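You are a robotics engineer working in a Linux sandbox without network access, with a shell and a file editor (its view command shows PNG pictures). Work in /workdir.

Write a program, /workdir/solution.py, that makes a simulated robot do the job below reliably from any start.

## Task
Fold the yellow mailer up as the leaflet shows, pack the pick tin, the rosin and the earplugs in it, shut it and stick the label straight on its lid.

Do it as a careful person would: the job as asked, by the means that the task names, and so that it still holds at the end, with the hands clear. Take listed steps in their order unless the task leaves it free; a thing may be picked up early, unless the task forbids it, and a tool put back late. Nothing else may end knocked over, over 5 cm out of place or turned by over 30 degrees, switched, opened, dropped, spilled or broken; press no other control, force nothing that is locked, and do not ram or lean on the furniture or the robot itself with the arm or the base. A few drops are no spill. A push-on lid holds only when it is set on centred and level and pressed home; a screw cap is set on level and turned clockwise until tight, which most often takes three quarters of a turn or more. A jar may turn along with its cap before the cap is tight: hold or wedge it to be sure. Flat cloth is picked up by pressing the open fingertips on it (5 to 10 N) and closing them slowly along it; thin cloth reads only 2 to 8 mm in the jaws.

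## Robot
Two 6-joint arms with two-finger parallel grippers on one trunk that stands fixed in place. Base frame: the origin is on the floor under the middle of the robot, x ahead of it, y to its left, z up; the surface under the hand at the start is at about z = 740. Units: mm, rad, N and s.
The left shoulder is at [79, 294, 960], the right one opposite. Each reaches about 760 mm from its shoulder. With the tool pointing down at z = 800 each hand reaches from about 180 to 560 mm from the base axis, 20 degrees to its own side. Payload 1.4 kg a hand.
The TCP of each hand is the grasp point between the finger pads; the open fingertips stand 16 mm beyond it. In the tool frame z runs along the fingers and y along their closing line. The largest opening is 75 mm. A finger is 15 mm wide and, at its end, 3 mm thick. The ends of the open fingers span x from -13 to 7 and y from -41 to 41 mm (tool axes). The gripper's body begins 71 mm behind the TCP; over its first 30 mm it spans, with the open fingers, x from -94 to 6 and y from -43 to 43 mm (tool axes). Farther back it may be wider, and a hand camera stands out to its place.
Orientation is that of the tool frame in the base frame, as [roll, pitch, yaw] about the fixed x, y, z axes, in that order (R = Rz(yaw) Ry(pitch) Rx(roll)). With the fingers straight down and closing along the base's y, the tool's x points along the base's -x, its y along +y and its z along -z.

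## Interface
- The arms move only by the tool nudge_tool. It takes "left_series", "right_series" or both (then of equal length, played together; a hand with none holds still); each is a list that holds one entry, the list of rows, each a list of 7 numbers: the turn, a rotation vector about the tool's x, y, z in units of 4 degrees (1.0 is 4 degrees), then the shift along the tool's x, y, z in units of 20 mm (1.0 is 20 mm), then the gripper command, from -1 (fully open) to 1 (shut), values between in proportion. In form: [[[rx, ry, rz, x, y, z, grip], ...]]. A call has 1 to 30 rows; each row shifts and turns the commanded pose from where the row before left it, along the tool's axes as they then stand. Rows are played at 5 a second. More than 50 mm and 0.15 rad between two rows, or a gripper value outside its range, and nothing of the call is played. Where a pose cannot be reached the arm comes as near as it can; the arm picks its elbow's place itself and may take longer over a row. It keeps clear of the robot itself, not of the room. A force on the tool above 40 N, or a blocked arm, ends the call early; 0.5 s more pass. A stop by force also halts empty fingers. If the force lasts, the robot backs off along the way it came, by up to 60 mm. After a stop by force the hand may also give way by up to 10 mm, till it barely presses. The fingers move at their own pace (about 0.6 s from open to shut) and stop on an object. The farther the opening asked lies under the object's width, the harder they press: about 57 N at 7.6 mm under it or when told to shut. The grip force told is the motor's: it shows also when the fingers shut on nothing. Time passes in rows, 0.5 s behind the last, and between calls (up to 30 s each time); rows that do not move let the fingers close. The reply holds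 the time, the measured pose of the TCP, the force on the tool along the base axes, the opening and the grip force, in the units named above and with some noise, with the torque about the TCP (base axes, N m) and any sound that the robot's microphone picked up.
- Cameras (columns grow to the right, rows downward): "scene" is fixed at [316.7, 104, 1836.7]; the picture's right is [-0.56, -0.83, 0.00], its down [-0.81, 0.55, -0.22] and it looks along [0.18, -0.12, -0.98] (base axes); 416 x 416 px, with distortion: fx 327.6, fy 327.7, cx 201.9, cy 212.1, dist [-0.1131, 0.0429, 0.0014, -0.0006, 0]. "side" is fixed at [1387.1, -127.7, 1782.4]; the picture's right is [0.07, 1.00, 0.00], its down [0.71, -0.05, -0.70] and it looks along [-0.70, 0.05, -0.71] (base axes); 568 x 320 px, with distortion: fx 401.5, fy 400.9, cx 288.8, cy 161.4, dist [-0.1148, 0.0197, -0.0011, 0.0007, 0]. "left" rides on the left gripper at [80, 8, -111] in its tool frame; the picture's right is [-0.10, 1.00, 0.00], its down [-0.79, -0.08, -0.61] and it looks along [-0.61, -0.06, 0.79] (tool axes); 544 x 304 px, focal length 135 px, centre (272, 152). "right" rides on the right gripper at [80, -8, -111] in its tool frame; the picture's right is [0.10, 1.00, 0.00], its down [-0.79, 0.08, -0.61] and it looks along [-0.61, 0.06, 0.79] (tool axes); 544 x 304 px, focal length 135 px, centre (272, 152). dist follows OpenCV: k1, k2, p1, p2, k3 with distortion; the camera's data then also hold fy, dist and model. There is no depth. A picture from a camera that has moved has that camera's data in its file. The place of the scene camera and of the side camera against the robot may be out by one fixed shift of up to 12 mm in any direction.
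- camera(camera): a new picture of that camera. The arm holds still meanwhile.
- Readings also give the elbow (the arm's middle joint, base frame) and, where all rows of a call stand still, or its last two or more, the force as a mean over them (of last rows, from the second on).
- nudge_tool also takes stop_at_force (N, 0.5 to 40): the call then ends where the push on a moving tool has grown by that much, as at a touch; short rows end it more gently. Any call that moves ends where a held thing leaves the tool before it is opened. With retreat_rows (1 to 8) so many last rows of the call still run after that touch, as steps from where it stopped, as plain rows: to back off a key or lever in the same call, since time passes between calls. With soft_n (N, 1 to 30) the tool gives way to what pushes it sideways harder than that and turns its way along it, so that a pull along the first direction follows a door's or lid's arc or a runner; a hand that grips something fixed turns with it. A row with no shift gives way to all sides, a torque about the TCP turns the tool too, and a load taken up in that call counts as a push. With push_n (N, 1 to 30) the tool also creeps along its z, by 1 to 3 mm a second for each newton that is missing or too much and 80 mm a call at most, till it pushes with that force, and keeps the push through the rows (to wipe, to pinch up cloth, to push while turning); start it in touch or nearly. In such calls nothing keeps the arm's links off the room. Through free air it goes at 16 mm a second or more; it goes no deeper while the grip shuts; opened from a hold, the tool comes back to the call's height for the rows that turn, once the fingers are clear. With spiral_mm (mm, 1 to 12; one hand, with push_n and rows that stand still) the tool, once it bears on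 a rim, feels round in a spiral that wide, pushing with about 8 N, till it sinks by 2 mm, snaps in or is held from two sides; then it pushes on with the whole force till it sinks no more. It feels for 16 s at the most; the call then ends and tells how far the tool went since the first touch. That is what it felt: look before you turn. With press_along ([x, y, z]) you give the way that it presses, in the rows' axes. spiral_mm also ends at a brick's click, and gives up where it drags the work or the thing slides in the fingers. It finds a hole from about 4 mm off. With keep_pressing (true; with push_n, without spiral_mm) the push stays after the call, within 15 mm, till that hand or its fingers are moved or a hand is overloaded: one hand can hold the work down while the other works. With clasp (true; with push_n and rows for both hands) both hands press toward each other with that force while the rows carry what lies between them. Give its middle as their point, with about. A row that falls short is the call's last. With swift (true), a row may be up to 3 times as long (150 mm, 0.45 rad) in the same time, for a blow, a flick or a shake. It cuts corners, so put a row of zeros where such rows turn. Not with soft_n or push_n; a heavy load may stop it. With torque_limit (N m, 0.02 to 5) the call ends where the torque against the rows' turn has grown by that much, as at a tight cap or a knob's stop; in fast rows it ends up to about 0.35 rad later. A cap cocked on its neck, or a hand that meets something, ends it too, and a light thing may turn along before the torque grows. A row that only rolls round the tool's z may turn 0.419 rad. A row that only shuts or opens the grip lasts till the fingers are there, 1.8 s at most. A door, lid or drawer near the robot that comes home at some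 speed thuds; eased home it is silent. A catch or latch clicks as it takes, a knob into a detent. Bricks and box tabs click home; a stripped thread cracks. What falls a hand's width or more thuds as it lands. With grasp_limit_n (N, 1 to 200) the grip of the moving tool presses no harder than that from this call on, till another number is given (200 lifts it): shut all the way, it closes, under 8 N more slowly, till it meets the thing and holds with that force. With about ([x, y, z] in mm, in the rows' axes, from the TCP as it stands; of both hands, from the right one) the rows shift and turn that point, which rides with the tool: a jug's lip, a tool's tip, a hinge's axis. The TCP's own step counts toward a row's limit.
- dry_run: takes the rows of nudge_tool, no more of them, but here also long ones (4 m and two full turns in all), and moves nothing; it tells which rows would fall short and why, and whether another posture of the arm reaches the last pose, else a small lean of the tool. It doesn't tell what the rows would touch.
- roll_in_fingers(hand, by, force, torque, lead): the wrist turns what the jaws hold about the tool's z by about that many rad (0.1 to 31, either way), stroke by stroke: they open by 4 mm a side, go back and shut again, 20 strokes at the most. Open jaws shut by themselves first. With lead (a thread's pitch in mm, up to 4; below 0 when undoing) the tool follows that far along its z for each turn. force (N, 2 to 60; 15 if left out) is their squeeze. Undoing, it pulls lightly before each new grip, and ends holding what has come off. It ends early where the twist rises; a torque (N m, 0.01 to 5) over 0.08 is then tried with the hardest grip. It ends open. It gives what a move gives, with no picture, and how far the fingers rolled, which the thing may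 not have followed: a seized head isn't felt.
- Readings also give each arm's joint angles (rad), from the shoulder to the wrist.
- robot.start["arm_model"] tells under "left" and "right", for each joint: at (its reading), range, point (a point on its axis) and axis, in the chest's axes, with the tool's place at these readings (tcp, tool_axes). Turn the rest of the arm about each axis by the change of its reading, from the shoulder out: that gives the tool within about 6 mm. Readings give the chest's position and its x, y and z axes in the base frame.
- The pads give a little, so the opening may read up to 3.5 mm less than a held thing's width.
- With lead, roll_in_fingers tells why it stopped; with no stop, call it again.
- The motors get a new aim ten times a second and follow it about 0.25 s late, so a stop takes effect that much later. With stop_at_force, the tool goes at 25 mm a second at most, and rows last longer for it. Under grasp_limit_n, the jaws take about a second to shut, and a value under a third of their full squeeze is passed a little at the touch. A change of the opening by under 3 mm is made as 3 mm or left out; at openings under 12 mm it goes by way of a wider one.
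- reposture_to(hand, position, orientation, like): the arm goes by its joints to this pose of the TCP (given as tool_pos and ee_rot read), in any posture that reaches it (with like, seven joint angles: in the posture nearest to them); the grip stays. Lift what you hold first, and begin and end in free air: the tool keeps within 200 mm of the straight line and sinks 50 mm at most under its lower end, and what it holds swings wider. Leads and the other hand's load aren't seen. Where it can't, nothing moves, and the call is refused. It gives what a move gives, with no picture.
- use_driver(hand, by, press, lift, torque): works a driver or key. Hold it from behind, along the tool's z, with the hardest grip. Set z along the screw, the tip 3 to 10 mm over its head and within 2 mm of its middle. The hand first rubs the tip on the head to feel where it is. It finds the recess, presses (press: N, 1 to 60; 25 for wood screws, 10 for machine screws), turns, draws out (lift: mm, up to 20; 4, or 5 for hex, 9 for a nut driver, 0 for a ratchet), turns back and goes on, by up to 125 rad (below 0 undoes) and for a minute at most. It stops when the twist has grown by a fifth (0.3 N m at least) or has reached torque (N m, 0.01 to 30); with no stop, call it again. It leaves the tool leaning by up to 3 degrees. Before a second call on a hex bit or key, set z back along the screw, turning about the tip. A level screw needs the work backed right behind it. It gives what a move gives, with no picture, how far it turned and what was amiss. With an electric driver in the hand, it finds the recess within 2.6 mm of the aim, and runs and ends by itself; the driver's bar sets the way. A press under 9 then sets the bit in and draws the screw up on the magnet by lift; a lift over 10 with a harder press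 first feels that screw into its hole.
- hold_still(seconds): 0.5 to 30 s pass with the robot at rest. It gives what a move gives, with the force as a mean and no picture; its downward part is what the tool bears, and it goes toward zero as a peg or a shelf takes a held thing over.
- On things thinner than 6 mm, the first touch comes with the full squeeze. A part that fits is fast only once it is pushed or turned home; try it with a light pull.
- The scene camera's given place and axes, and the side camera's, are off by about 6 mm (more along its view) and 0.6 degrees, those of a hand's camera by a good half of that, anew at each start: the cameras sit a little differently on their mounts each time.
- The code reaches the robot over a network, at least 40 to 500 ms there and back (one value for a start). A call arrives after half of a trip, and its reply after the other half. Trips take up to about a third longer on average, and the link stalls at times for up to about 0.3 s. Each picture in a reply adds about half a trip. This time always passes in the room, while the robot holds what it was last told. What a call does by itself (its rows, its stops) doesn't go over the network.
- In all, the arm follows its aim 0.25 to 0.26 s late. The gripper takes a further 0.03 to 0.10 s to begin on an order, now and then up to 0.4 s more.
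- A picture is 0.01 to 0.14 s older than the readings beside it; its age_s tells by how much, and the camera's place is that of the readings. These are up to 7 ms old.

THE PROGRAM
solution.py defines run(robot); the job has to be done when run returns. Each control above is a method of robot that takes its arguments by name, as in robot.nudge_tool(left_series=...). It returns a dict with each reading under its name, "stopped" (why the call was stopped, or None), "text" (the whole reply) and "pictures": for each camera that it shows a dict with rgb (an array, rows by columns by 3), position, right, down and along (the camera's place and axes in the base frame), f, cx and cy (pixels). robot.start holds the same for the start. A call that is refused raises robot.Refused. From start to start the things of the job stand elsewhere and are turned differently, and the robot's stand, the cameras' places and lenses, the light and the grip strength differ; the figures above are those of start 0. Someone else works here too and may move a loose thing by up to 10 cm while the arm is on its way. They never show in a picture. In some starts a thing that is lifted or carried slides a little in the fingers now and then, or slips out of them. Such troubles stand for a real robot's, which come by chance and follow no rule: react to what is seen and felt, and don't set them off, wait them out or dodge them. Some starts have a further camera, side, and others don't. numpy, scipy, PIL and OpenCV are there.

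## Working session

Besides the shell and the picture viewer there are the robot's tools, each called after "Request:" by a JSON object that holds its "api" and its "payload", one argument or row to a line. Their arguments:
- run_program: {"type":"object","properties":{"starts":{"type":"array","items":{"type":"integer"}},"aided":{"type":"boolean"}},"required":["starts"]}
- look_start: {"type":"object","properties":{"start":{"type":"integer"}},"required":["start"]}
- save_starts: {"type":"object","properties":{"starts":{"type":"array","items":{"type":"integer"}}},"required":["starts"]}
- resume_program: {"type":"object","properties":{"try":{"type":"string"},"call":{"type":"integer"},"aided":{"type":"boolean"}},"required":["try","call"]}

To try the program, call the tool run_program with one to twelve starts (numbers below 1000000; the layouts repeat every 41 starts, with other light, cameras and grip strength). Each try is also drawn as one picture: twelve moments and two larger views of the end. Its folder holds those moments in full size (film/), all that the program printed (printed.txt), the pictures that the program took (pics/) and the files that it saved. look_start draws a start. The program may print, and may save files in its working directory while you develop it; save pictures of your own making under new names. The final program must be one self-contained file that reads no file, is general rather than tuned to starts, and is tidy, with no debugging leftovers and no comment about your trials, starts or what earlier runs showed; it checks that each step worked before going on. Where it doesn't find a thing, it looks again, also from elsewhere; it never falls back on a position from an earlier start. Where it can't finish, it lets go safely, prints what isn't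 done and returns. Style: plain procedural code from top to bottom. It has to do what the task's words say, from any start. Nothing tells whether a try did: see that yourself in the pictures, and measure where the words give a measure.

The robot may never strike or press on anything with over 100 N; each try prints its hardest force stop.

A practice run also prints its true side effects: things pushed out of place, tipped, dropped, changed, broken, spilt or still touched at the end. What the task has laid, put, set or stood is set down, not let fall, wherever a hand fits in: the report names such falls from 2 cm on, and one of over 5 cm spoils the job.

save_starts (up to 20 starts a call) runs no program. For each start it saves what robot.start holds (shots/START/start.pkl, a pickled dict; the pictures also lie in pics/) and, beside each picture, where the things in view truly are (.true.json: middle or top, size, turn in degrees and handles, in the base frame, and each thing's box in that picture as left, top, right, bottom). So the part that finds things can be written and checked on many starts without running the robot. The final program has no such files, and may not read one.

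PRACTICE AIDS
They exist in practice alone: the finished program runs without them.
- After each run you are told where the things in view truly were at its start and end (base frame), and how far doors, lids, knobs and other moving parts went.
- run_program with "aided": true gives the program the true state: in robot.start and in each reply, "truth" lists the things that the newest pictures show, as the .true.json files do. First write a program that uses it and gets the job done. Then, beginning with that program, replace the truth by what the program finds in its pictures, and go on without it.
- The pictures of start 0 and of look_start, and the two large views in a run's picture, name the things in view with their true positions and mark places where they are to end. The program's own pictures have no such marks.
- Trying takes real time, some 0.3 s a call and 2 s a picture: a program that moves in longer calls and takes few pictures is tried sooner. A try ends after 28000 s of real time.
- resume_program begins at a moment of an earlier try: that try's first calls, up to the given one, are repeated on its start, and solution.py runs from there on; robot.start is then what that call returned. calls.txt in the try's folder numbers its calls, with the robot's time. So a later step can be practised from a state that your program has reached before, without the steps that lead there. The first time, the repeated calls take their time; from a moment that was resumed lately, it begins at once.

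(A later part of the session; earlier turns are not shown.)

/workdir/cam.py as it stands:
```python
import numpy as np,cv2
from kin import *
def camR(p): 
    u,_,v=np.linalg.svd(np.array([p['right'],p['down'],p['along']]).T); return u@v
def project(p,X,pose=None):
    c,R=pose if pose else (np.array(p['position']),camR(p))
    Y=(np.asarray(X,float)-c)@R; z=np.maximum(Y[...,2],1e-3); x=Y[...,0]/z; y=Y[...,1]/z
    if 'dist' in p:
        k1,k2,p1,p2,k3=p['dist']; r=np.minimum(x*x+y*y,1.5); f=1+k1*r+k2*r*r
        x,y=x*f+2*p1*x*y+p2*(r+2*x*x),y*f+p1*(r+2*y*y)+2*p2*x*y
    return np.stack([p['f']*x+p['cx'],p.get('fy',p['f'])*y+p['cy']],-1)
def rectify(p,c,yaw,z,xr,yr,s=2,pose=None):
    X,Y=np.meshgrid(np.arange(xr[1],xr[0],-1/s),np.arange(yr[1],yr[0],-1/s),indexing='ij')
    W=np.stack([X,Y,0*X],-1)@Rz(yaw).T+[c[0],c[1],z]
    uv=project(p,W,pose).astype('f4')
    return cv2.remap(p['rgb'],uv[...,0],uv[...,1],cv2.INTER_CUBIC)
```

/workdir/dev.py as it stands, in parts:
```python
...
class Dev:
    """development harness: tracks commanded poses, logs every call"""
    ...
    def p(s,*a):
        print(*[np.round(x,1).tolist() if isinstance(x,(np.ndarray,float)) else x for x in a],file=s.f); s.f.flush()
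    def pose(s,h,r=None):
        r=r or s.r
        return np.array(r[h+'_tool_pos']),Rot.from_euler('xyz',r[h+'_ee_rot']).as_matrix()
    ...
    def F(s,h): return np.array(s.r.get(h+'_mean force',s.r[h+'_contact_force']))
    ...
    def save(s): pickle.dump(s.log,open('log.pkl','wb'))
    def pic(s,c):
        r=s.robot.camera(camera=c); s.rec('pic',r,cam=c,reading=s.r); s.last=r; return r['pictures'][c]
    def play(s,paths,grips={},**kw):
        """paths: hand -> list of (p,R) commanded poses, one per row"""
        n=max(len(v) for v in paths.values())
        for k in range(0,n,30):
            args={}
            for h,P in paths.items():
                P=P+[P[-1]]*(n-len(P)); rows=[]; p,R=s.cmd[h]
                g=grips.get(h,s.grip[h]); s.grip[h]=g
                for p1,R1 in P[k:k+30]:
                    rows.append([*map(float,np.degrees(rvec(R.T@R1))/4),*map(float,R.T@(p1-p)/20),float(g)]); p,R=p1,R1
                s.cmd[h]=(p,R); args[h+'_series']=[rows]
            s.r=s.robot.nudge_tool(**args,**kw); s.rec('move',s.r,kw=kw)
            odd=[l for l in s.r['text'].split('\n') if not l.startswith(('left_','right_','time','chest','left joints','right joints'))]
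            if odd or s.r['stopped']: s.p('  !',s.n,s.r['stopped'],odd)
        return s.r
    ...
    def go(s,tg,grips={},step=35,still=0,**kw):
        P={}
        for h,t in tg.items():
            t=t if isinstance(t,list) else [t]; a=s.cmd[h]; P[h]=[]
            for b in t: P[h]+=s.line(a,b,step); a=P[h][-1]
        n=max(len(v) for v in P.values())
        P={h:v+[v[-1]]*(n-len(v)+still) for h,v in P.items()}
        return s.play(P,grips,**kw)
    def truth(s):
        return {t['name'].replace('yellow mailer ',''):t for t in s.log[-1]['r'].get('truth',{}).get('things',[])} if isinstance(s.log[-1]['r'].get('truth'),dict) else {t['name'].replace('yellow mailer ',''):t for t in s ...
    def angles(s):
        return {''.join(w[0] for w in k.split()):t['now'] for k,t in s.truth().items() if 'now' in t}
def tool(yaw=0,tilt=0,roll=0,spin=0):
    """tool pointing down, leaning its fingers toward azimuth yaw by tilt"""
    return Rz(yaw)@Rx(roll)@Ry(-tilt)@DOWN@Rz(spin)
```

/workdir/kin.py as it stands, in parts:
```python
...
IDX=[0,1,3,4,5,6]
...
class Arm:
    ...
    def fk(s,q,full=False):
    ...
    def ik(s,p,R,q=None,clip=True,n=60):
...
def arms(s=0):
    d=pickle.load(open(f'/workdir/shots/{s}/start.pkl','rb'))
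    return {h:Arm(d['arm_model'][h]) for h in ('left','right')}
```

View /workdir/v/m.png

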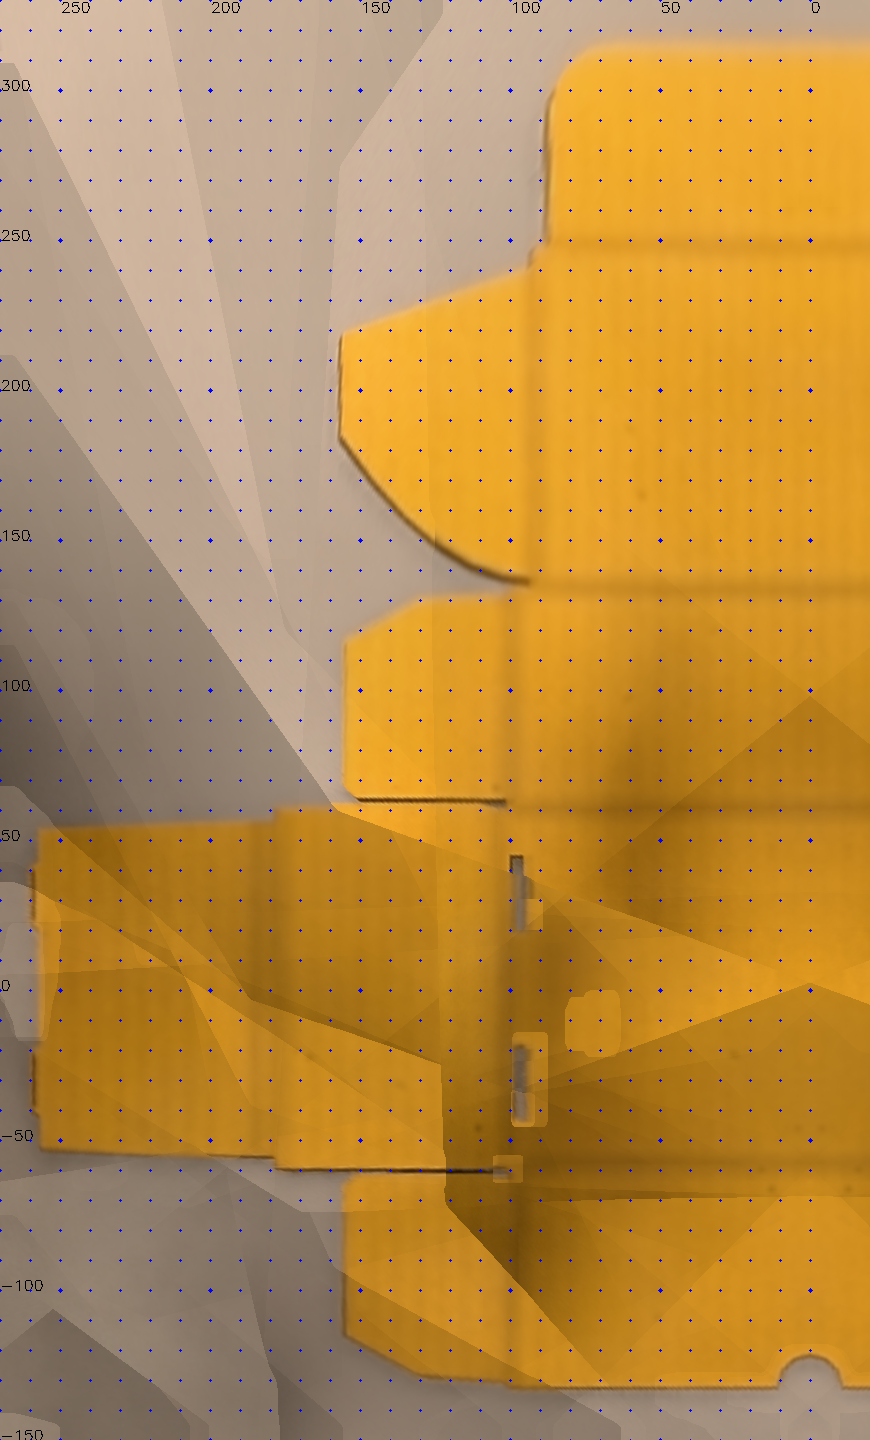

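```bash
cd /workdir
cat > solution.py <<'E'
import sys; sys.path.insert(0,'/workdir')
from dev import *
def run(robot):
    d=Dev(robot)
    try:
        d.go({'left':((330,60,860),tool(-30)),'right':((330,-110,900),tool(75,45))},still=3)
        for sp,g in [(0,-1),(0,1),(-60,1),(-60,-1),(30,1),(30,-1),(-105,-1),(-105,1),(-15,0),(75,0)]:
            R=tool(sp)
            d.go({'left':(np.array([330,30,850])+R[:,0]*30,R)},grips={'left':g},still=4); d.pic('right'); d.pic('left')
            d.p(sp,g,d.r['left_opening'],d.r['left_grip_force'])
    finally: d.save()
E
```

```text
(no output)
```

Request:
{"api": "run_program", "payload": {
  "starts": [2]
}}

```text
start 2: the program ran to its end; ended at 44 s after 31 calls; force stops 0; side effects: none; picture: runs/005_start2/film.png
truly, at the start (base frame, mm): yellow mailer middle [447.0, -15.0, 741.0], turned -90.0 degrees; pick tin middle [381.0, 338.0, 748.0], turned -90.0 degrees; yellow mailer inside top [451.0, -15.0, 743.0], turned -90.0 degrees; rosin middle [581.0, 301.0, 748.0], turned -140.0 degrees; earplugs middle [485.0, 328.0, 748.0], turned -77.0 degrees; label middle [425.0, -364.0, 815.0], turned -97.0 degrees; yellow mailer left front ear middle [352.0, 111.0, 741.0], turned to -0.0 degrees (shut 90.0, open 0.0); yellow mailer left inner wall middle [446.0, 205.0, 741.0], turned to 0.0 degrees (shut 90.0, open 0.0); yellow mailer left wall top middle [446.0, 166.0, 741.0], turned to 0.0 degrees (shut 90.0, open 0.0); yellow mailer left outer wall middle [446.0, 125.0, 741.0], turned to -0.0 degrees (shut 90.0, open 0.0); yellow mailer right front ear middle [353.0, -142.0, 741.0], turned to -0.0 degrees (shut 90.0, open 0.0); yellow mailer front wall middle [351.0, -16.0, 741.0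], turned to 0.0 degrees (shut 90.0, open 0.0); yellow mailer left back ear middle [541.0, 112.0, 741.0], turned to 0.0 degrees (shut 90.0, open 0.0); yellow mailer right outer wall middle [448.0, -156.0, 741.0], turned to -0.0 degrees (shut 90.0, open 0.0); yellow mailer right wall top middle [448.0, -196.0, 741.0], turned to 0.0 degrees (shut 90.0, open 0.0); yellow mailer right inner wall middle [448.0, -236.0, 741.0], turned to 0.0 degrees (shut 90.0, open 0.0)
truly, at the end (base frame, mm): yellow mailer middle [447.0, -15.0, 741.0], turned -90.0 degrees; pick tin middle [381.0, 338.0, 748.0], turned -90.0 degrees; yellow mailer inside top [451.0, -15.0, 743.0], turned -90.0 degrees; rosin middle [581.0, 301.0, 748.0], turned -140.0 degrees; earplugs middle [485.0, 328.0, 748.0], turned -77.0 degrees; label middle [425.0, -364.0, 815.0], turned -97.0 degrees; yellow mailer front wall middle [351.0, -16.0, 741.0], turned to 0.0 degrees (shut 90.0, open 0.0); yellow mailer left front ear middle [352.0, 111.0, 741.0], turned to -0.0 degrees (shut 90.0, open 0.0); yellow mailer right front ear middle [353.0, -142.0, 741.0], turned to -0.0 degrees (shut 90.0, open 0.0); yellow mailer right outer wall middle [448.0, -156.0, 741.0], turned to -0.0 degrees (shut 90.0, open 0.0); yellow mailer left outer wall middle [446.0, 125.0, 741.0], turned to -0.0 degrees (shut 90.0, open 0.0); yellow mailer right wall top middle [448.0, -196.0, 741.0], turned to 0.0 degrees (shut 90.0, open 0.0); yellow mailer right inner wall middle [448.0, -236.0, 741.0], turned to 0.0 degrees (shut 90.0, open 0.0); yellow mailer left wall top middle [446.0, 166.0, 741.0], turned to 0.0 degrees (shut 90.0, open 0.0); yellow mailer back wall middle [543.0, -15.0, 741.0], turned to -0.0 degrees (shut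 90.0, open 0.0); yellow mailer left inner wall middle [446.0, 205.0, 741.0], turned to 0.0 degrees (shut 90.0, open 0.0)
truly, parts that move: yellow mailer left front ear turns from 90 (shut) to 0 (open) degrees: -0 at the start, -0 to -0 on the way, -0 at the end; yellow mailer left inner wall turns from 90 (shut) to 0 (open) degrees: 0 at the start, 0 to 0 on the way, 0 at the end; yellow mailer left wall top turns from 90 (shut) to 0 (open) degrees: 0 at the start, 0 to 0 on the way, 0 at the end; yellow mailer left outer wall turns from 90 (shut) to 0 (open) degrees: -0 at the start, -0 to -0 on the way, -0 at the end; yellow mailer right front ear turns from 90 (shut) to 0 (open) degrees: -0 at the start, -0 to -0 on the way, -0 at the end; yellow mailer front wall turns from 90 (shut) to 0 (open) degrees: 0 at the start, 0 to 0 on the way, 0 at the end; yellow mailer left back ear turns from 90 (shut) to 0 (open) degrees: 0 at the start, 0 to 0 on the way, 0 at the end; yellow mailer right outer wall turns from 90 (shut) to 0 (open) degrees: -0 at the start, -0 to -0 on the way, -0 at the end
```

```bash
cd /workdir; cat runs/005_start2/out.txt; python3 - <<'E'
import pickle
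from cam import *
L=pickle.load(open('runs/005_start2/log.pkl','rb'))
P=[e for e in L if e['kind']=='pic' and e['cam']=='right']
T=[]
for k in [0,1,4,6,7,9]:
    e=P[k];p=e['r']['pictures']['right'];rd=e['reading']
    t=np.array(rd['left_tool_pos']);R=Rot.from_euler('xyz',rd['left_ee_rot']).as_matrix()
    v=R.T@(p['position']-t); ax=R[:,1] if abs(v[0])>abs(v[1]) else R[:,0]
    U,Z=np.meshgrid(np.arange(-110,110,.4),np.arange(-160,40,.4))
    W=t+U[...,None]*ax+Z[...,None]*R[:,2]; uv=project(p,W).astype('f4')
    a=cv2.remap(p['rgb'],uv[...,0],uv[...,1],cv2.INTER_CUBIC); a=(255*(a/255)**.55).astype('u1')
    for u in range(-100,101,20):
        for z in range(-160,40,20): cv2.circle(a,(int((u+110)/.4),int((z+160)/.4)),1+2*(u==0 and z==0),(255,0,0),-1)
    cv2.putText(a,str(np.round(v)),(5,15),0,.5,(255,255,0)); T.append(a)
cv2.imwrite('v/m.png',np.vstack([np.hstack(T[:3]),np.hstack(T[3:])])[...,::-1])
E
```

```text
0 -1 75.0 0.0
0 1 0.0 41.9
-60 1 0.0 41.7
-60 -1 75.0 0.0
30 1 0.0 37.9
30 -1 75.0 0.1
-105 -1 75.0 0.0
-105 1 0.0 35.0
-15 0 38.0 0.0
75 0 38.0 0.0
```

View /workdir/v/m.png

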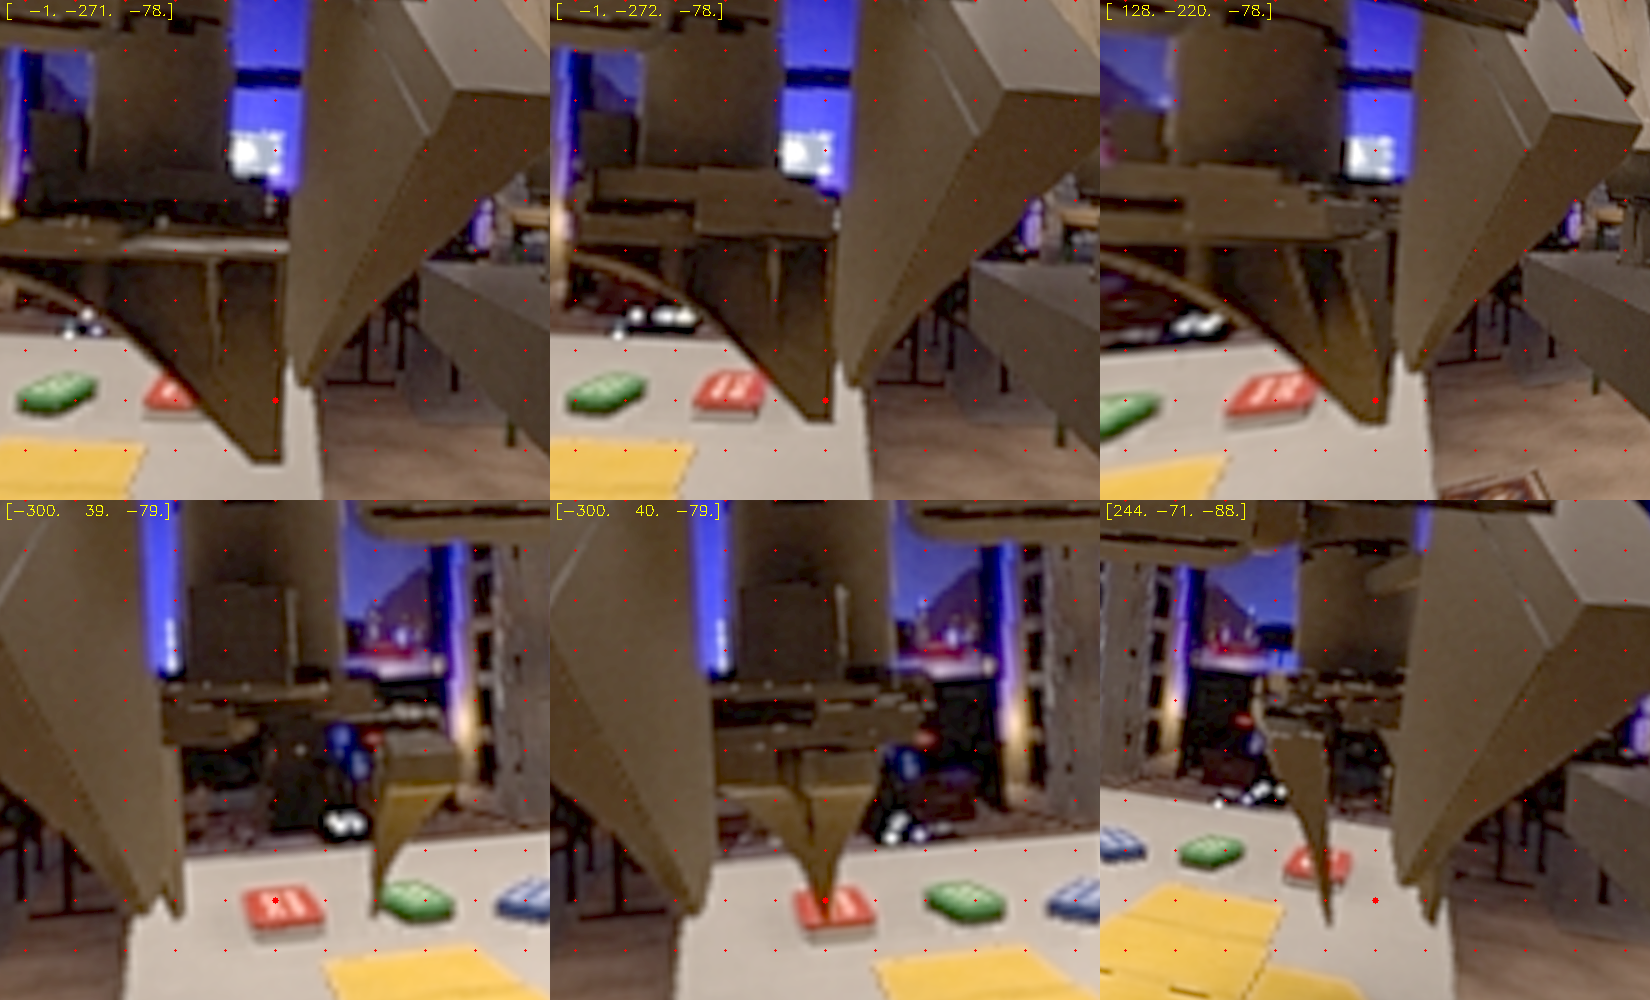

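```bash
cd /workdir
cat >> dev.py <<'E'
def at(P,R,tip=(0,0,12)): return np.array(P,float)-R@np.array(tip,float),R
def tipof(d,h,tip=(0,0,12)):
    p,R=d.pose(h); return p+R@np.array(tip,float)
def G(mm): return 1-2*mm/75
E
cat > solution.py <<'E'
import sys; sys.path.insert(0,'/workdir')
from dev import *
def run(robot):
    d=Dev(robot)
    try:
        RR=tool(35,25); RL=tool(0,40,0,-90); tp=(0,-10,12)
        if (RL@[0,-1,0])[2]>0: tp=(0,10,12)
        d.p(tp,d.arm['left'].ik(*at((295,50,740),RL,tp)))
        d.go({'left':at((285,50,790),RL,tp),'right':at((450,-70,790),RR)},grips={'left':G(20),'right':1},still=2)
        d.pic('side')
        for z in (760,750,745,740,735,730,720,710):
            d.go({'left':at((285,50,max(z,730)),RL,tp),'right':at((450,-70,z),RR)},still=2)
            d.p(z,tipof(d,'left',tp),d.F('left'),tipof(d,'right'),d.F('right'))
        d.pic('left')
        for x in (300,310,320,330,340):
            d.go({'left':at((x,50,732),RL,tp)},still=2)
            d.p(x,tipof(d,'left',tp),d.F('left'),d.angles().get('fw'),d.truth()['yellow mailer']['centre'])
        d.pic('left')
        for z in (740,750,760,770,780):
            d.go({'left':at((340,50,z),RL,tp)},still=2)
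            d.p(z,tipof(d,'left',tp),d.F('left'),d.angles().get('fw'),d.truth()['yellow mailer']['centre'])
        d.pic('left'); d.pic('side');d.p(d.angles())
    finally: d.save()
E
```

```text
(no output)
```

Request:
{"api": "run_program", "payload": {
  "starts": [2],
  "aided": true
}}

```text
start 2: the program ran to its end; ended at 30 s after 24 calls; force stops 0; side effects: merch mailer is still touched; picture: runs/006_start2/film.png
truly, at the start (base frame, mm): yellow mailer middle [447.0, -15.0, 741.0], turned -90.0 degrees; pick tin middle [381.0, 338.0, 748.0], turned -90.0 degrees; yellow mailer inside top [451.0, -15.0, 743.0], turned -90.0 degrees; rosin middle [581.0, 301.0, 748.0], turned -140.0 degrees; earplugs middle [485.0, 328.0, 748.0], turned -77.0 degrees; label middle [425.0, -364.0, 815.0], turned -97.0 degrees; yellow mailer left front ear middle [352.0, 111.0, 741.0], turned to -0.0 degrees (shut 90.0, open 0.0); yellow mailer left inner wall middle [446.0, 205.0, 741.0], turned to 0.0 degrees (shut 90.0, open 0.0); yellow mailer left wall top middle [446.0, 166.0, 741.0], turned to 0.0 degrees (shut 90.0, open 0.0); yellow mailer left outer wall middle [446.0, 125.0, 741.0], turned to -0.0 degrees (shut 90.0, open 0.0); yellow mailer right front ear middle [353.0, -142.0, 741.0], turned to -0.0 degrees (shut 90.0, open 0.0); yellow mailer front wall middle [351.0, -16.0, 741.0], turned to 0.0 degrees (shut 90.0, open 0.0); yellow mailer left back ear middle [541.0, 112.0, 741.0], turned to 0.0 degrees (shut 90.0, open 0.0); yellow mailer right outer wall middle [448.0, -156.0, 741.0], turned to -0.0 degrees (shut 90.0, open 0.0); yellow mailer right wall top middle [448.0, -196.0, 741.0], turned to 0.0 degrees (shut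 90.0, open 0.0); yellow mailer right inner wall middle [448.0, -236.0, 741.0], turned to 0.0 degrees (shut 90.0, open 0.0)
truly, at the end (base frame, mm): yellow mailer middle [447.0, -15.0, 741.0], turned -90.0 degrees; pick tin middle [381.0, 338.0, 748.0], turned -90.0 degrees; yellow mailer inside top [451.0, -15.0, 743.0], turned -90.0 degrees; rosin middle [581.0, 301.0, 748.0], turned -140.0 degrees; earplugs middle [485.0, 328.0, 748.0], turned -77.0 degrees; label middle [425.0, -364.0, 815.0], turned -97.0 degrees; yellow mailer left front ear middle [352.0, 111.0, 742.0], turned to -0.0 degrees (shut 90.0, open 0.0); yellow mailer right outer wall middle [448.0, -155.0, 741.0], turned to 0.0 degrees (shut 90.0, open 0.0); yellow mailer front wall middle [352.0, -16.0, 741.0], turned to 0.0 degrees (shut 90.0, open 0.0); yellow mailer back wall middle [544.0, -14.0, 741.0], turned to 0.0 degrees (shut 90.0, open 0.0); yellow mailer right back ear middle [543.0, -141.0, 741.0], turned to 0.0 degrees (shut 90.0, open 0.0); yellow mailer right front ear middle [353.0, -142.0, 741.0], turned to 0.0 degrees (shut 90.0, open 0.0); yellow mailer right wall top middle [448.0, -196.0, 741.0], turned to -0.0 degrees (shut 90.0, open 0.0); yellow mailer left outer wall middle [447.0, 126.0, 741.0], turned to -0.0 degrees (shut 90.0, open 0.0); yellow mailer left wall top middle [446.0, 166.0, 741.0], turned to -0.0 degrees (shut 90.0, open 0.0); yellow mailer right inner wall middle [449.0, -236.0, 742.0], turned to -0.0 degrees (shut 90.0, open 0.0)
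truly, parts that move: yellow mailer left front ear turns from 90 (shut) to 0 (open) degrees: -0 at the start, -0 to -0 on the way, -0 at the end; yellow mailer left inner wall turns from 90 (shut) to 0 (open) degrees: 0 at the start, 0 to 0 on the way, 0 at the end; yellow mailer left wall top turns from 90 (shut) to 0 (open) degrees: 0 at the start, 0 to 0 on the way, -0 at the end; yellow mailer left outer wall turns from 90 (shut) to 0 (open) degrees: -0 at the start, -0 to -0 on the way, -0 at the end; yellow mailer right front ear turns from 90 (shut) to 0 (open) degrees: -0 at the start, -0 to -0 on the way, 0 at the end; yellow mailer front wall turns from 90 (shut) to 0 (open) degrees: 0 at the start, 0 to 0 on the way, 0 at the end; yellow mailer left back ear turns from 90 (shut) to 0 (open) degrees: 0 at the start, 0 to 0 on the way, 0 at the end; yellow mailer right outer wall turns from 90 (shut) to 0 (open) degrees: -0 at the start, -0 to -0 on the way, 0 at the end
```

```bash
cd /workdir; cat > show.py <<'E'
import sys,pickle,glob,cv2,numpy as np
# show.py [run] [indices|all] : montage of the program's own pictures
run=sorted(glob.glob('/workdir/runs/*'))[-1] if len(sys.argv)<2 or sys.argv[1]=='-' else glob.glob(f'/workdir/runs/{sys.argv[1]}*')[0]
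L=pickle.load(open(run+'/log.pkl','rb')); P=[e for e in L if e['kind']=='pic']
sel=eval('P['+sys.argv[2]+']') if len(sys.argv)>2 and ':' in sys.argv[2] else [e for e in P if str(e['n']) in sys.argv[2].split(',')] if len(sys.argv)>2 else P[-6:]
from cam import *
T=[]
for e in sel:
    p=e['r']['pictures'][e['cam']];a=p['rgb']
    if e['cam'] in('side','scene'):
        u=project(p,np.array([400,0,790.]));a=cv2.warpAffine(a,np.float32([[2,0,272-2*u[0]],[0,2,152-2*u[1]]]),(544,304),flags=cv2.INTER_CUBIC)
    a=(255*(a/255)**.75).astype('u1'); cv2.putText(a,f"{e['n']} {e['cam']}",(3,15),0,.5,(0,255,255)); T.append(a)
n=3 if len(T)>4 else 2
while len(T)%n: T.append(T[0]*0)
cv2.imwrite('/workdir/v/m.png',np.vstack([np.hstack(T[i:i+n]) for i in range(0,len(T),n)])[...,::-1])
E
cat $(ls -d runs/* | tail -1)/out.txt; python3 show.py
```

```text
(0, 10, 12) (array([ 1.00506023,  0.48082486,  2.62917184, -0.39129608,  2.14423222,
        2.05949   ]), np.float64(79.82611877375543))
  ! 1 None ['left hand out of reach, approached as far as the arm can: row 12 (row 12: joint 6 at its end (1 is at the shoulder); short by 20.0 mm and 0.14 rad)']
760 [292.2, 76.4, 791.1] [0.1, 0.1, 1.3] [453.3, -67.2, 766.3] [-0.1, 0.2, 0.9]
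750 [291.2, 77.7, 780.9] [0.3, 0.0, 1.5] [453.6, -67.2, 756.0] [-0.4, 0.2, 1.0]
745 [290.2, 79.0, 775.7] [0.2, 0.1, 1.0] [454.0, -66.8, 751.3] [-0.1, -0.0, 0.9]
740 [289.9, 79.3, 770.7] [0.3, -0.0, 1.4] [454.1, -66.7, 750.7] [-0.7, -0.2, 4.7]
735 [290.2, 79.7, 765.3] [-0.0, -0.2, 1.8] [454.1, -66.8, 750.3] [-1.3, -0.8, 6.5]
730 [289.2, 80.5, 760.3] [0.4, -0.5, 1.0] [454.1, -67.0, 749.9] [-2.8, -1.3, 8.6]
720 [289.2, 80.5, 760.3] [0.1, 0.0, 1.3] [454.1, -66.6, 749.0] [-4.5, -2.5, 14.0]
710 [289.2, 80.6, 760.2] [0.1, -0.3, 1.4] [454.1, -67.1, 748.0] [-7.5, -4.0, 19.6]
300 [302.7, 78.7, 759.8] [-1.2, 0.8, 1.0] 0.0 [447.0, -15.0, 741.0]
310 [312.6, 76.7, 760.6] [-1.3, 0.7, 1.1] 0.0 [447.0, -15.0, 741.0]
320 [322.6, 74.0, 760.2] [-1.4, 0.6, 0.9] 0.0 [447.0, -15.0, 741.0]
330 [331.5, 71.2, 759.3] [-1.4, 0.8, 1.0] 0.0 [447.0, -15.0, 741.0]
340 [342.6, 68.7, 758.6] [-1.7, 0.7, 0.8] 0.0 [447.0, -15.0, 741.0]
740 [340.1, 71.0, 758.4] [0.1, 0.1, -1.8] 0.0 [447.0, -15.0, 741.0]
750 [341.0, 69.4, 768.1] [-0.2, 0.1, -1.6] 0.0 [447.0, -15.0, 741.0]
760 [341.1, 68.9, 778.0] [-0.2, -0.0, -1.4] 0.0 [447.0, -15.0, 741.0]
770 [342.2, 68.5, 789.4] [-0.1, 0.2, -0.9] 0.0 [447.0, -15.0, 741.0]
780 [342.9, 67.7, 797.9] [-0.1, 0.5, -1.6] 0.0 [447.0, -15.0, 741.0]
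{'lfe': -0.0, 'row': 0.0, 'fw': 0.0, 'bw': 0.0, 'rbe': 0.0, 'rfe': 0.0, 'rwt': -0.0, 'low': -0.0, 'lwt': -0.0, 'riw': -0.0}
```

View /workdir/v/m.png

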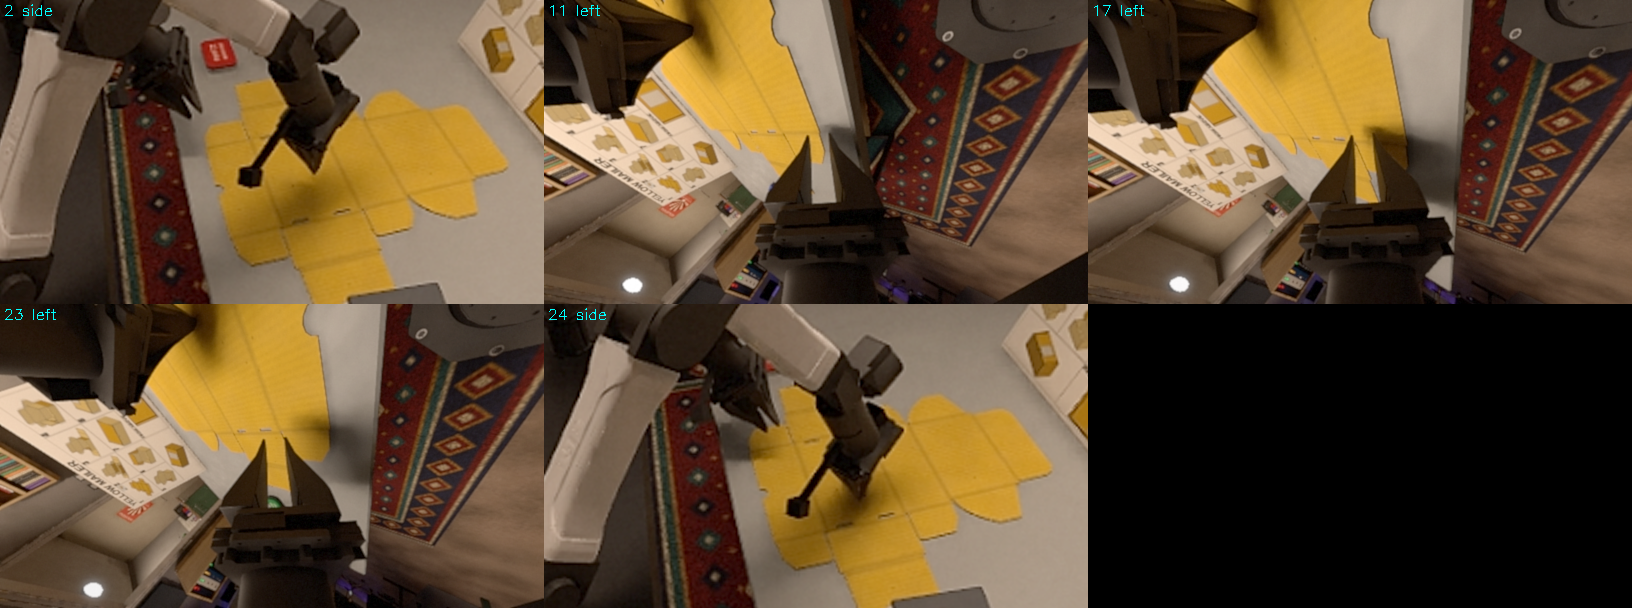

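```bash
cd /workdir; python3 - <<'E'
s=open('dev.py').read()
s=s.replace("""        n=max(len(v) for v in paths.values())
        for k in""","""        n=max(len(v) for v in paths.values())
        for h,P in paths.items():
            q=s.q(h)
            for p,R in P:
                q,e=s.arm[h].ik(p,R,q)
                if e>2: raise RuntimeError(f'{h} unreachable {np.round(p)} q={np.round(q,2)} e={e:.1f}')
        for k in""").replace("tip=(0,0,12)","tip=(0,0,16)")
open('dev.py','w').write(s)
E
cat > solution.py <<'E'
import sys; sys.path.insert(0,'/workdir')
from dev import *
def run(robot):
    d=Dev(robot)
    try:
        RR=tool(35,25); RL=tool(0,40,0,90); tp=(0,-13,16)
        if (RL@[0,-1,0])[2]>0: tp=(0,13,16)
        def rep(*a): d.p(*a,tipof(d,'left',tp),d.F('left'),d.angles().get('fw'),d.truth()['yellow mailer']['centre'])
        d.go({'left':at((295,60,790),RL,tp),'right':at((460,-70,790),RR)},grips={'left':G(20),'right':1},still=2)
        d.pic('side')
        for z in (750,745,740,735,730):
            d.go({'left':at((295,60,z),RL,tp),'right':at((460,-70,z-10),RR)},still=2); rep(z)
        d.pic('left')
        for x in (305,315,325,335):
            d.go({'left':at((x,60,735),RL,tp)},still=2); rep(x)
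        d.pic('left')
        for z in (740,750,760,770,780):
            d.go({'left':at((335,60,z),RL,tp)},still=2); rep(z)
        d.pic('left'); d.pic('side');d.p(d.angles())
    finally: d.save()
E
```

```text
(no output)
```

Request:
{"api": "run_program", "payload": {
  "starts": [2],
  "aided": true
}}

```text
start 2: the program ran to its end; ended at 25 s after 20 calls; force stops 1, the hardest at 40 N; side effects: merch mailer is still touched; picture: runs/007_start2/film.png
truly, at the start (base frame, mm): yellow mailer middle [447.0, -15.0, 741.0], turned -90.0 degrees; pick tin middle [381.0, 338.0, 748.0], turned -90.0 degrees; yellow mailer inside top [451.0, -15.0, 743.0], turned -90.0 degrees; rosin middle [581.0, 301.0, 748.0], turned -140.0 degrees; earplugs middle [485.0, 328.0, 748.0], turned -77.0 degrees; label middle [425.0, -364.0, 815.0], turned -97.0 degrees; yellow mailer left front ear middle [352.0, 111.0, 741.0], turned to -0.0 degrees (shut 90.0, open 0.0); yellow mailer left inner wall middle [446.0, 205.0, 741.0], turned to 0.0 degrees (shut 90.0, open 0.0); yellow mailer left wall top middle [446.0, 166.0, 741.0], turned to 0.0 degrees (shut 90.0, open 0.0); yellow mailer left outer wall middle [446.0, 125.0, 741.0], turned to -0.0 degrees (shut 90.0, open 0.0); yellow mailer right front ear middle [353.0, -142.0, 741.0], turned to -0.0 degrees (shut 90.0, open 0.0); yellow mailer front wall middle [351.0, -16.0, 741.0], turned to 0.0 degrees (shut 90.0, open 0.0); yellow mailer left back ear middle [541.0, 112.0, 741.0], turned to 0.0 degrees (shut 90.0, open 0.0); yellow mailer right outer wall middle [448.0, -156.0, 741.0], turned to -0.0 degrees (shut 90.0, open 0.0); yellow mailer right wall top middle [448.0, -196.0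, 741.0], turned to 0.0 degrees (shut 90.0, open 0.0); yellow mailer right inner wall middle [448.0, -236.0, 741.0], turned to 0.0 degrees (shut 90.0, open 0.0)
truly, at the end (base frame, mm): yellow mailer middle [455.0, -12.0, 741.0], turned -92.0 degrees; pick tin middle [381.0, 338.0, 748.0], turned -90.0 degrees; yellow mailer inside top [458.0, -13.0, 743.0], turned -92.0 degrees; rosin middle [581.0, 301.0, 748.0], turned -140.0 degrees; earplugs middle [485.0, 328.0, 748.0], turned -77.0 degrees; label middle [425.0, -364.0, 815.0], turned -97.0 degrees; yellow mailer right outer wall middle [449.0, -153.0, 741.0], turned to -0.0 degrees (shut 90.0, open 0.0); yellow mailer left front ear middle [365.0, 118.0, 742.0], turned to 0.0 degrees (shut 90.0, open 0.0); yellow mailer back wall middle [551.0, -16.0, 741.0], turned to -0.0 degrees (shut 90.0, open 0.0); yellow mailer front wall middle [359.0, -9.0, 742.0], turned to 0.0 degrees (shut 90.0, open 0.0); yellow mailer right back ear middle [544.0, -142.0, 742.0], turned to 0.0 degrees (shut 90.0, open 0.0); yellow mailer right wall top middle [447.0, -193.0, 741.0], turned to 0.0 degrees (shut 90.0, open 0.0); yellow mailer right front ear middle [355.0, -135.0, 742.0], turned to 0.0 degrees (shut 90.0, open 0.0); yellow mailer right inner wall middle [446.0, -233.0, 742.0], turned to 0.0 degrees (shut 90.0, open 0.0); yellow mailer left outer wall middle [460.0, 128.0, 742.0], turned to 0.0 degrees (shut 90.0, open 0.0); yellow mailer lid middle [645.0, -20.0, 741.0], turned to 0.0 degrees (shut 90.0, open 0.0)
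truly, parts that move: yellow mailer left front ear turns from 90 (shut) to 0 (open) degrees: -0 at the start, -0 to -0 on the way, 0 at the end; yellow mailer left inner wall turns from 90 (shut) to 0 (open) degrees: 0 at the start, 0 to 0 on the way, 0 at the end; yellow mailer left wall top turns from 90 (shut) to 0 (open) degrees: 0 at the start, 0 to 0 on the way, -0 at the end; yellow mailer left outer wall turns from 90 (shut) to 0 (open) degrees: -0 at the start, -0 to -0 on the way, 0 at the end; yellow mailer right front ear turns from 90 (shut) to 0 (open) degrees: -0 at the start, -0 to -0 on the way, 0 at the end; yellow mailer front wall turns from 90 (shut) to 0 (open) degrees: 0 at the start, 0 to 0 on the way, 0 at the end; yellow mailer left back ear turns from 90 (shut) to 0 (open) degrees: 0 at the start, 0 to 0 on the way, 0 at the end; yellow mailer right outer wall turns from 90 (shut) to 0 (open) degrees: -0 at the start, -0 to -0 on the way, -0 at the end
```

```bash
cd /workdir; cat $(ls -d runs/* | tail -1)/out.txt; python3 show.py - 1:
```

```text
750 [294.8, 55.6, 752.7] [0.2, 0.4, 1.0] 0.0 [447.0, -15.0, 741.0]
745 [294.6, 55.9, 747.2] [0.2, 0.2, 0.9] 0.0 [447.0, -15.0, 741.0]
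740 [294.2, 56.2, 742.3] [0.2, -0.1, 1.4] 0.0 [447.0, -15.0, 741.0]
735 [295.0, 56.4, 741.7] [-2.4, 0.5, 5.3] 0.0 [447.0, -15.0, 741.0]
730 [295.8, 57.1, 741.5] [-4.5, 0.5, 8.9] 0.0 [447.0, -15.0, 741.0]
305 [296.8, 57.7, 742.0] [-8.4, 0.2, 8.3] 0.0 [447.0, -15.0, 741.0]
315 [298.1, 58.2, 741.7] [-14.5, 0.5, 13.6] 0.0 [447.0, -15.0, 741.0]
325 [299.0, 58.5, 741.8] [-19.8, 0.3, 18.5] 0.0 [447.0, -15.0, 741.0]
  ! 12 stopped in row 2 (left hand): the force on the tool passed its limit at 40 N (the readings are from after the stop); the commanded pose is now the measured one ['stops so far: 1, the hardest at 40 N', 'stopped in row 2 (left hand): the force on the tool passed its limit at 40 N (the readings are from after the stop); the commanded pose is now the measured one']
335 [311.6, 57.9, 742.6] [1.4, -0.8, -0.5] 0.0 [455.0, -12.0, 741.0]
  ! 14 None ['stops so far: 1, the hardest at 40 N']
740 [308.5, 59.2, 745.6] [1.1, -1.2, -1.3] 0.0 [455.0, -12.0, 741.0]
  ! 15 None ['stops so far: 1, the hardest at 40 N']
750 [307.8, 59.7, 755.0] [0.4, -0.4, -1.1] 0.0 [455.0, -12.0, 741.0]
  ! 16 None ['stops so far: 1, the hardest at 40 N']
760 [307.2, 61.0, 763.6] [0.1, -0.2, -1.2] 0.0 [455.0, -12.0, 741.0]
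  ! 17 None ['stops so far: 1, the hardest at 40 N']
770 [307.0, 62.0, 773.5] [-0.0, 0.0, -0.8] 0.0 [455.0, -12.0, 741.0]
  ! 18 None ['stops so far: 1, the hardest at 40 N']
780 [306.4, 62.5, 783.8] [0.6, 0.3, -1.4] 0.0 [455.0, -12.0, 741.0]
{'row': -0.0, 'lfe': 0.0, 'bw': -0.0, 'fw': 0.0, 'rbe': 0.0, 'rwt': 0.0, 'rfe': 0.0, 'riw': 0.0, 'low': 0.0, 'l': 0.0}
```

View /workdir/v/m.png

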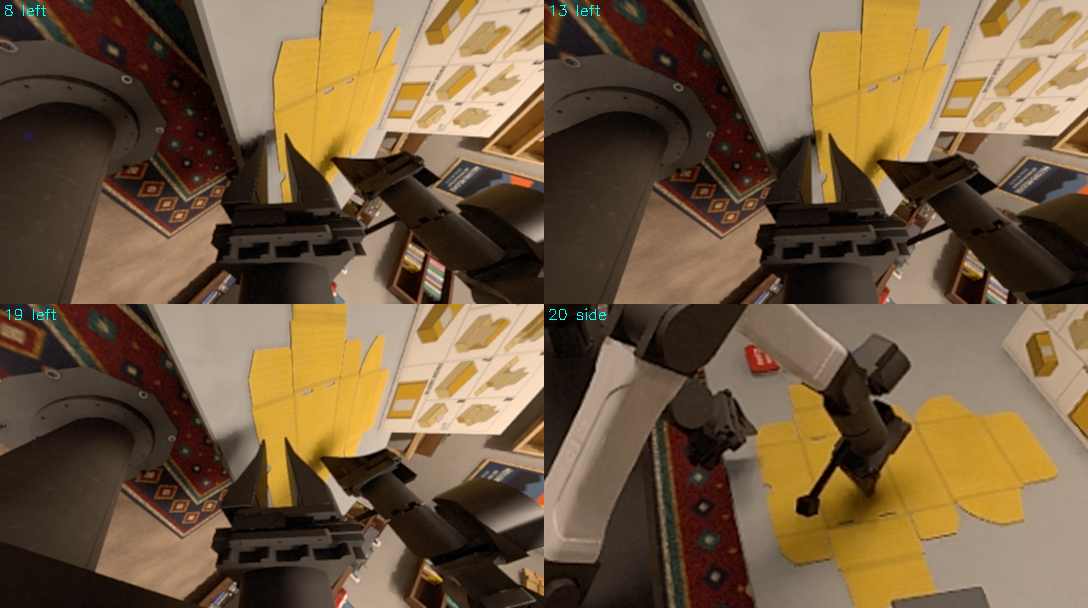

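```bash
cd /workdir; python3 - <<'E'
from dev import *
A=arms(0); D={h:[] for h in H}
for run in ['004_start2','005_start2','006_start2','007_start2']:
    L=pickle.load(open(f'runs/{run}/log.pkl','rb'))
    for e in L:
        if e['kind']!='move' or e['r']['stopped']: continue
        r=e['r']
        for h in H:
            if run[:3]=='006' and h=='left': continue
            if run[:3]=='007' and e['n']>11: continue
            q,_=A[h].ik(np.array(r[h+'_tool_pos']),Rot.from_euler('xyz',r[h+'_ee_rot']).as_matrix(),np.array(r[h+'_joint angles'])[IDX])
            qc,er=A[h].ik(*e['cmd'][h],q); J=A[h].fk(q,True)[2]
            F=np.array(r.get(h+'_mean force',r[h+'_contact_force']));T=np.array(r[h+'_wrist_torque'])
            D[h].append(np.r_[qc-q,-(J[:3].T@F/1000+J[3:].T@T),int(run[:3])])
np.set_printoptions(suppress=True,linewidth=150)
for h in H:
    X=np.array(D[h])
    for j in range(6):
        a=np.polyfit(X[:,j],X[:,6+j],1); print(h,j,np.round(a,2),np.round(np.std(X[:,6+j]-np.polyval(a,X[:,j])),3),np.round(np.abs(X[:,j]).max(),3))
    Y=X[X[:,12]==4]; Y=Y[1:15] if h=='left' else Y[16:30]
    print(np.round(Y[:8,:6]*1000,1))
E
```

```text
left 0 [61.3  -0.02] 0.213 0.073
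left 1 [31.72  0.15] 0.705 0.037
left 2 [52.07 -0.11] 0.387 0.021
left 3 [ 5.99 -0.06] 0.453 0.108
left 4 [ 2.83 -0.02] 0.112 0.026
left 5 [5.11 0.02] 0.074 0.067
[[  4.7   6.5  -1.3  -7.3  -8.2  -4.4]
 [ -6.1  15.2 -11.1   6.7  -9.    4.8]
 [  4.3 -12.9  10.   -6.7   6.   -9.2]
 [ -2.4  15.9 -11.6   5.7  -6.3   6.8]
 [  4.7  -7.6   1.3   1.    7.4   8.3]
 [ -3.   21.7 -21.1  11.6  -5.1   9.6]
 [  1.5  14.6 -14.8  11.   -6.4  -2.4]
 [  3.2 -15.7   5.9   6.   -5.8  -9.1]]
right 0 [18.7  -0.03] 0.166 0.009
right 1 [77.5  -0.36] 0.736 0.091
right 2 [48.71  0.17] 0.4 0.047
right 3 [ 6.12 -0.11] 0.324 0.1
right 4 [2.48 0.04] 0.064 0.031
right 5 [ 1.73 -0.02] 0.042 0.012
[[  2.6  22.2 -31.4  11.8   4.8  -4.7]
 [  8.5 -19.    3.2  11.1 -10.9   6.8]
 [ -0.4  18.  -14.6   7.1  -8.6  -3.3]
 [  4.3 -11.1  -6.1   2.2  10.8   6.6]
 [ -1.2   9.8  -9.9  11.4  -4.7  -8.9]
 [  4.1  22.1 -30.4  13.5   6.7  10.9]
 [ -4.1 -13.5   5.3  -1.   -8.4  -3.8]
 [ -8.4  15.2 -16.1  13.5 -13.3   4.7]]
```

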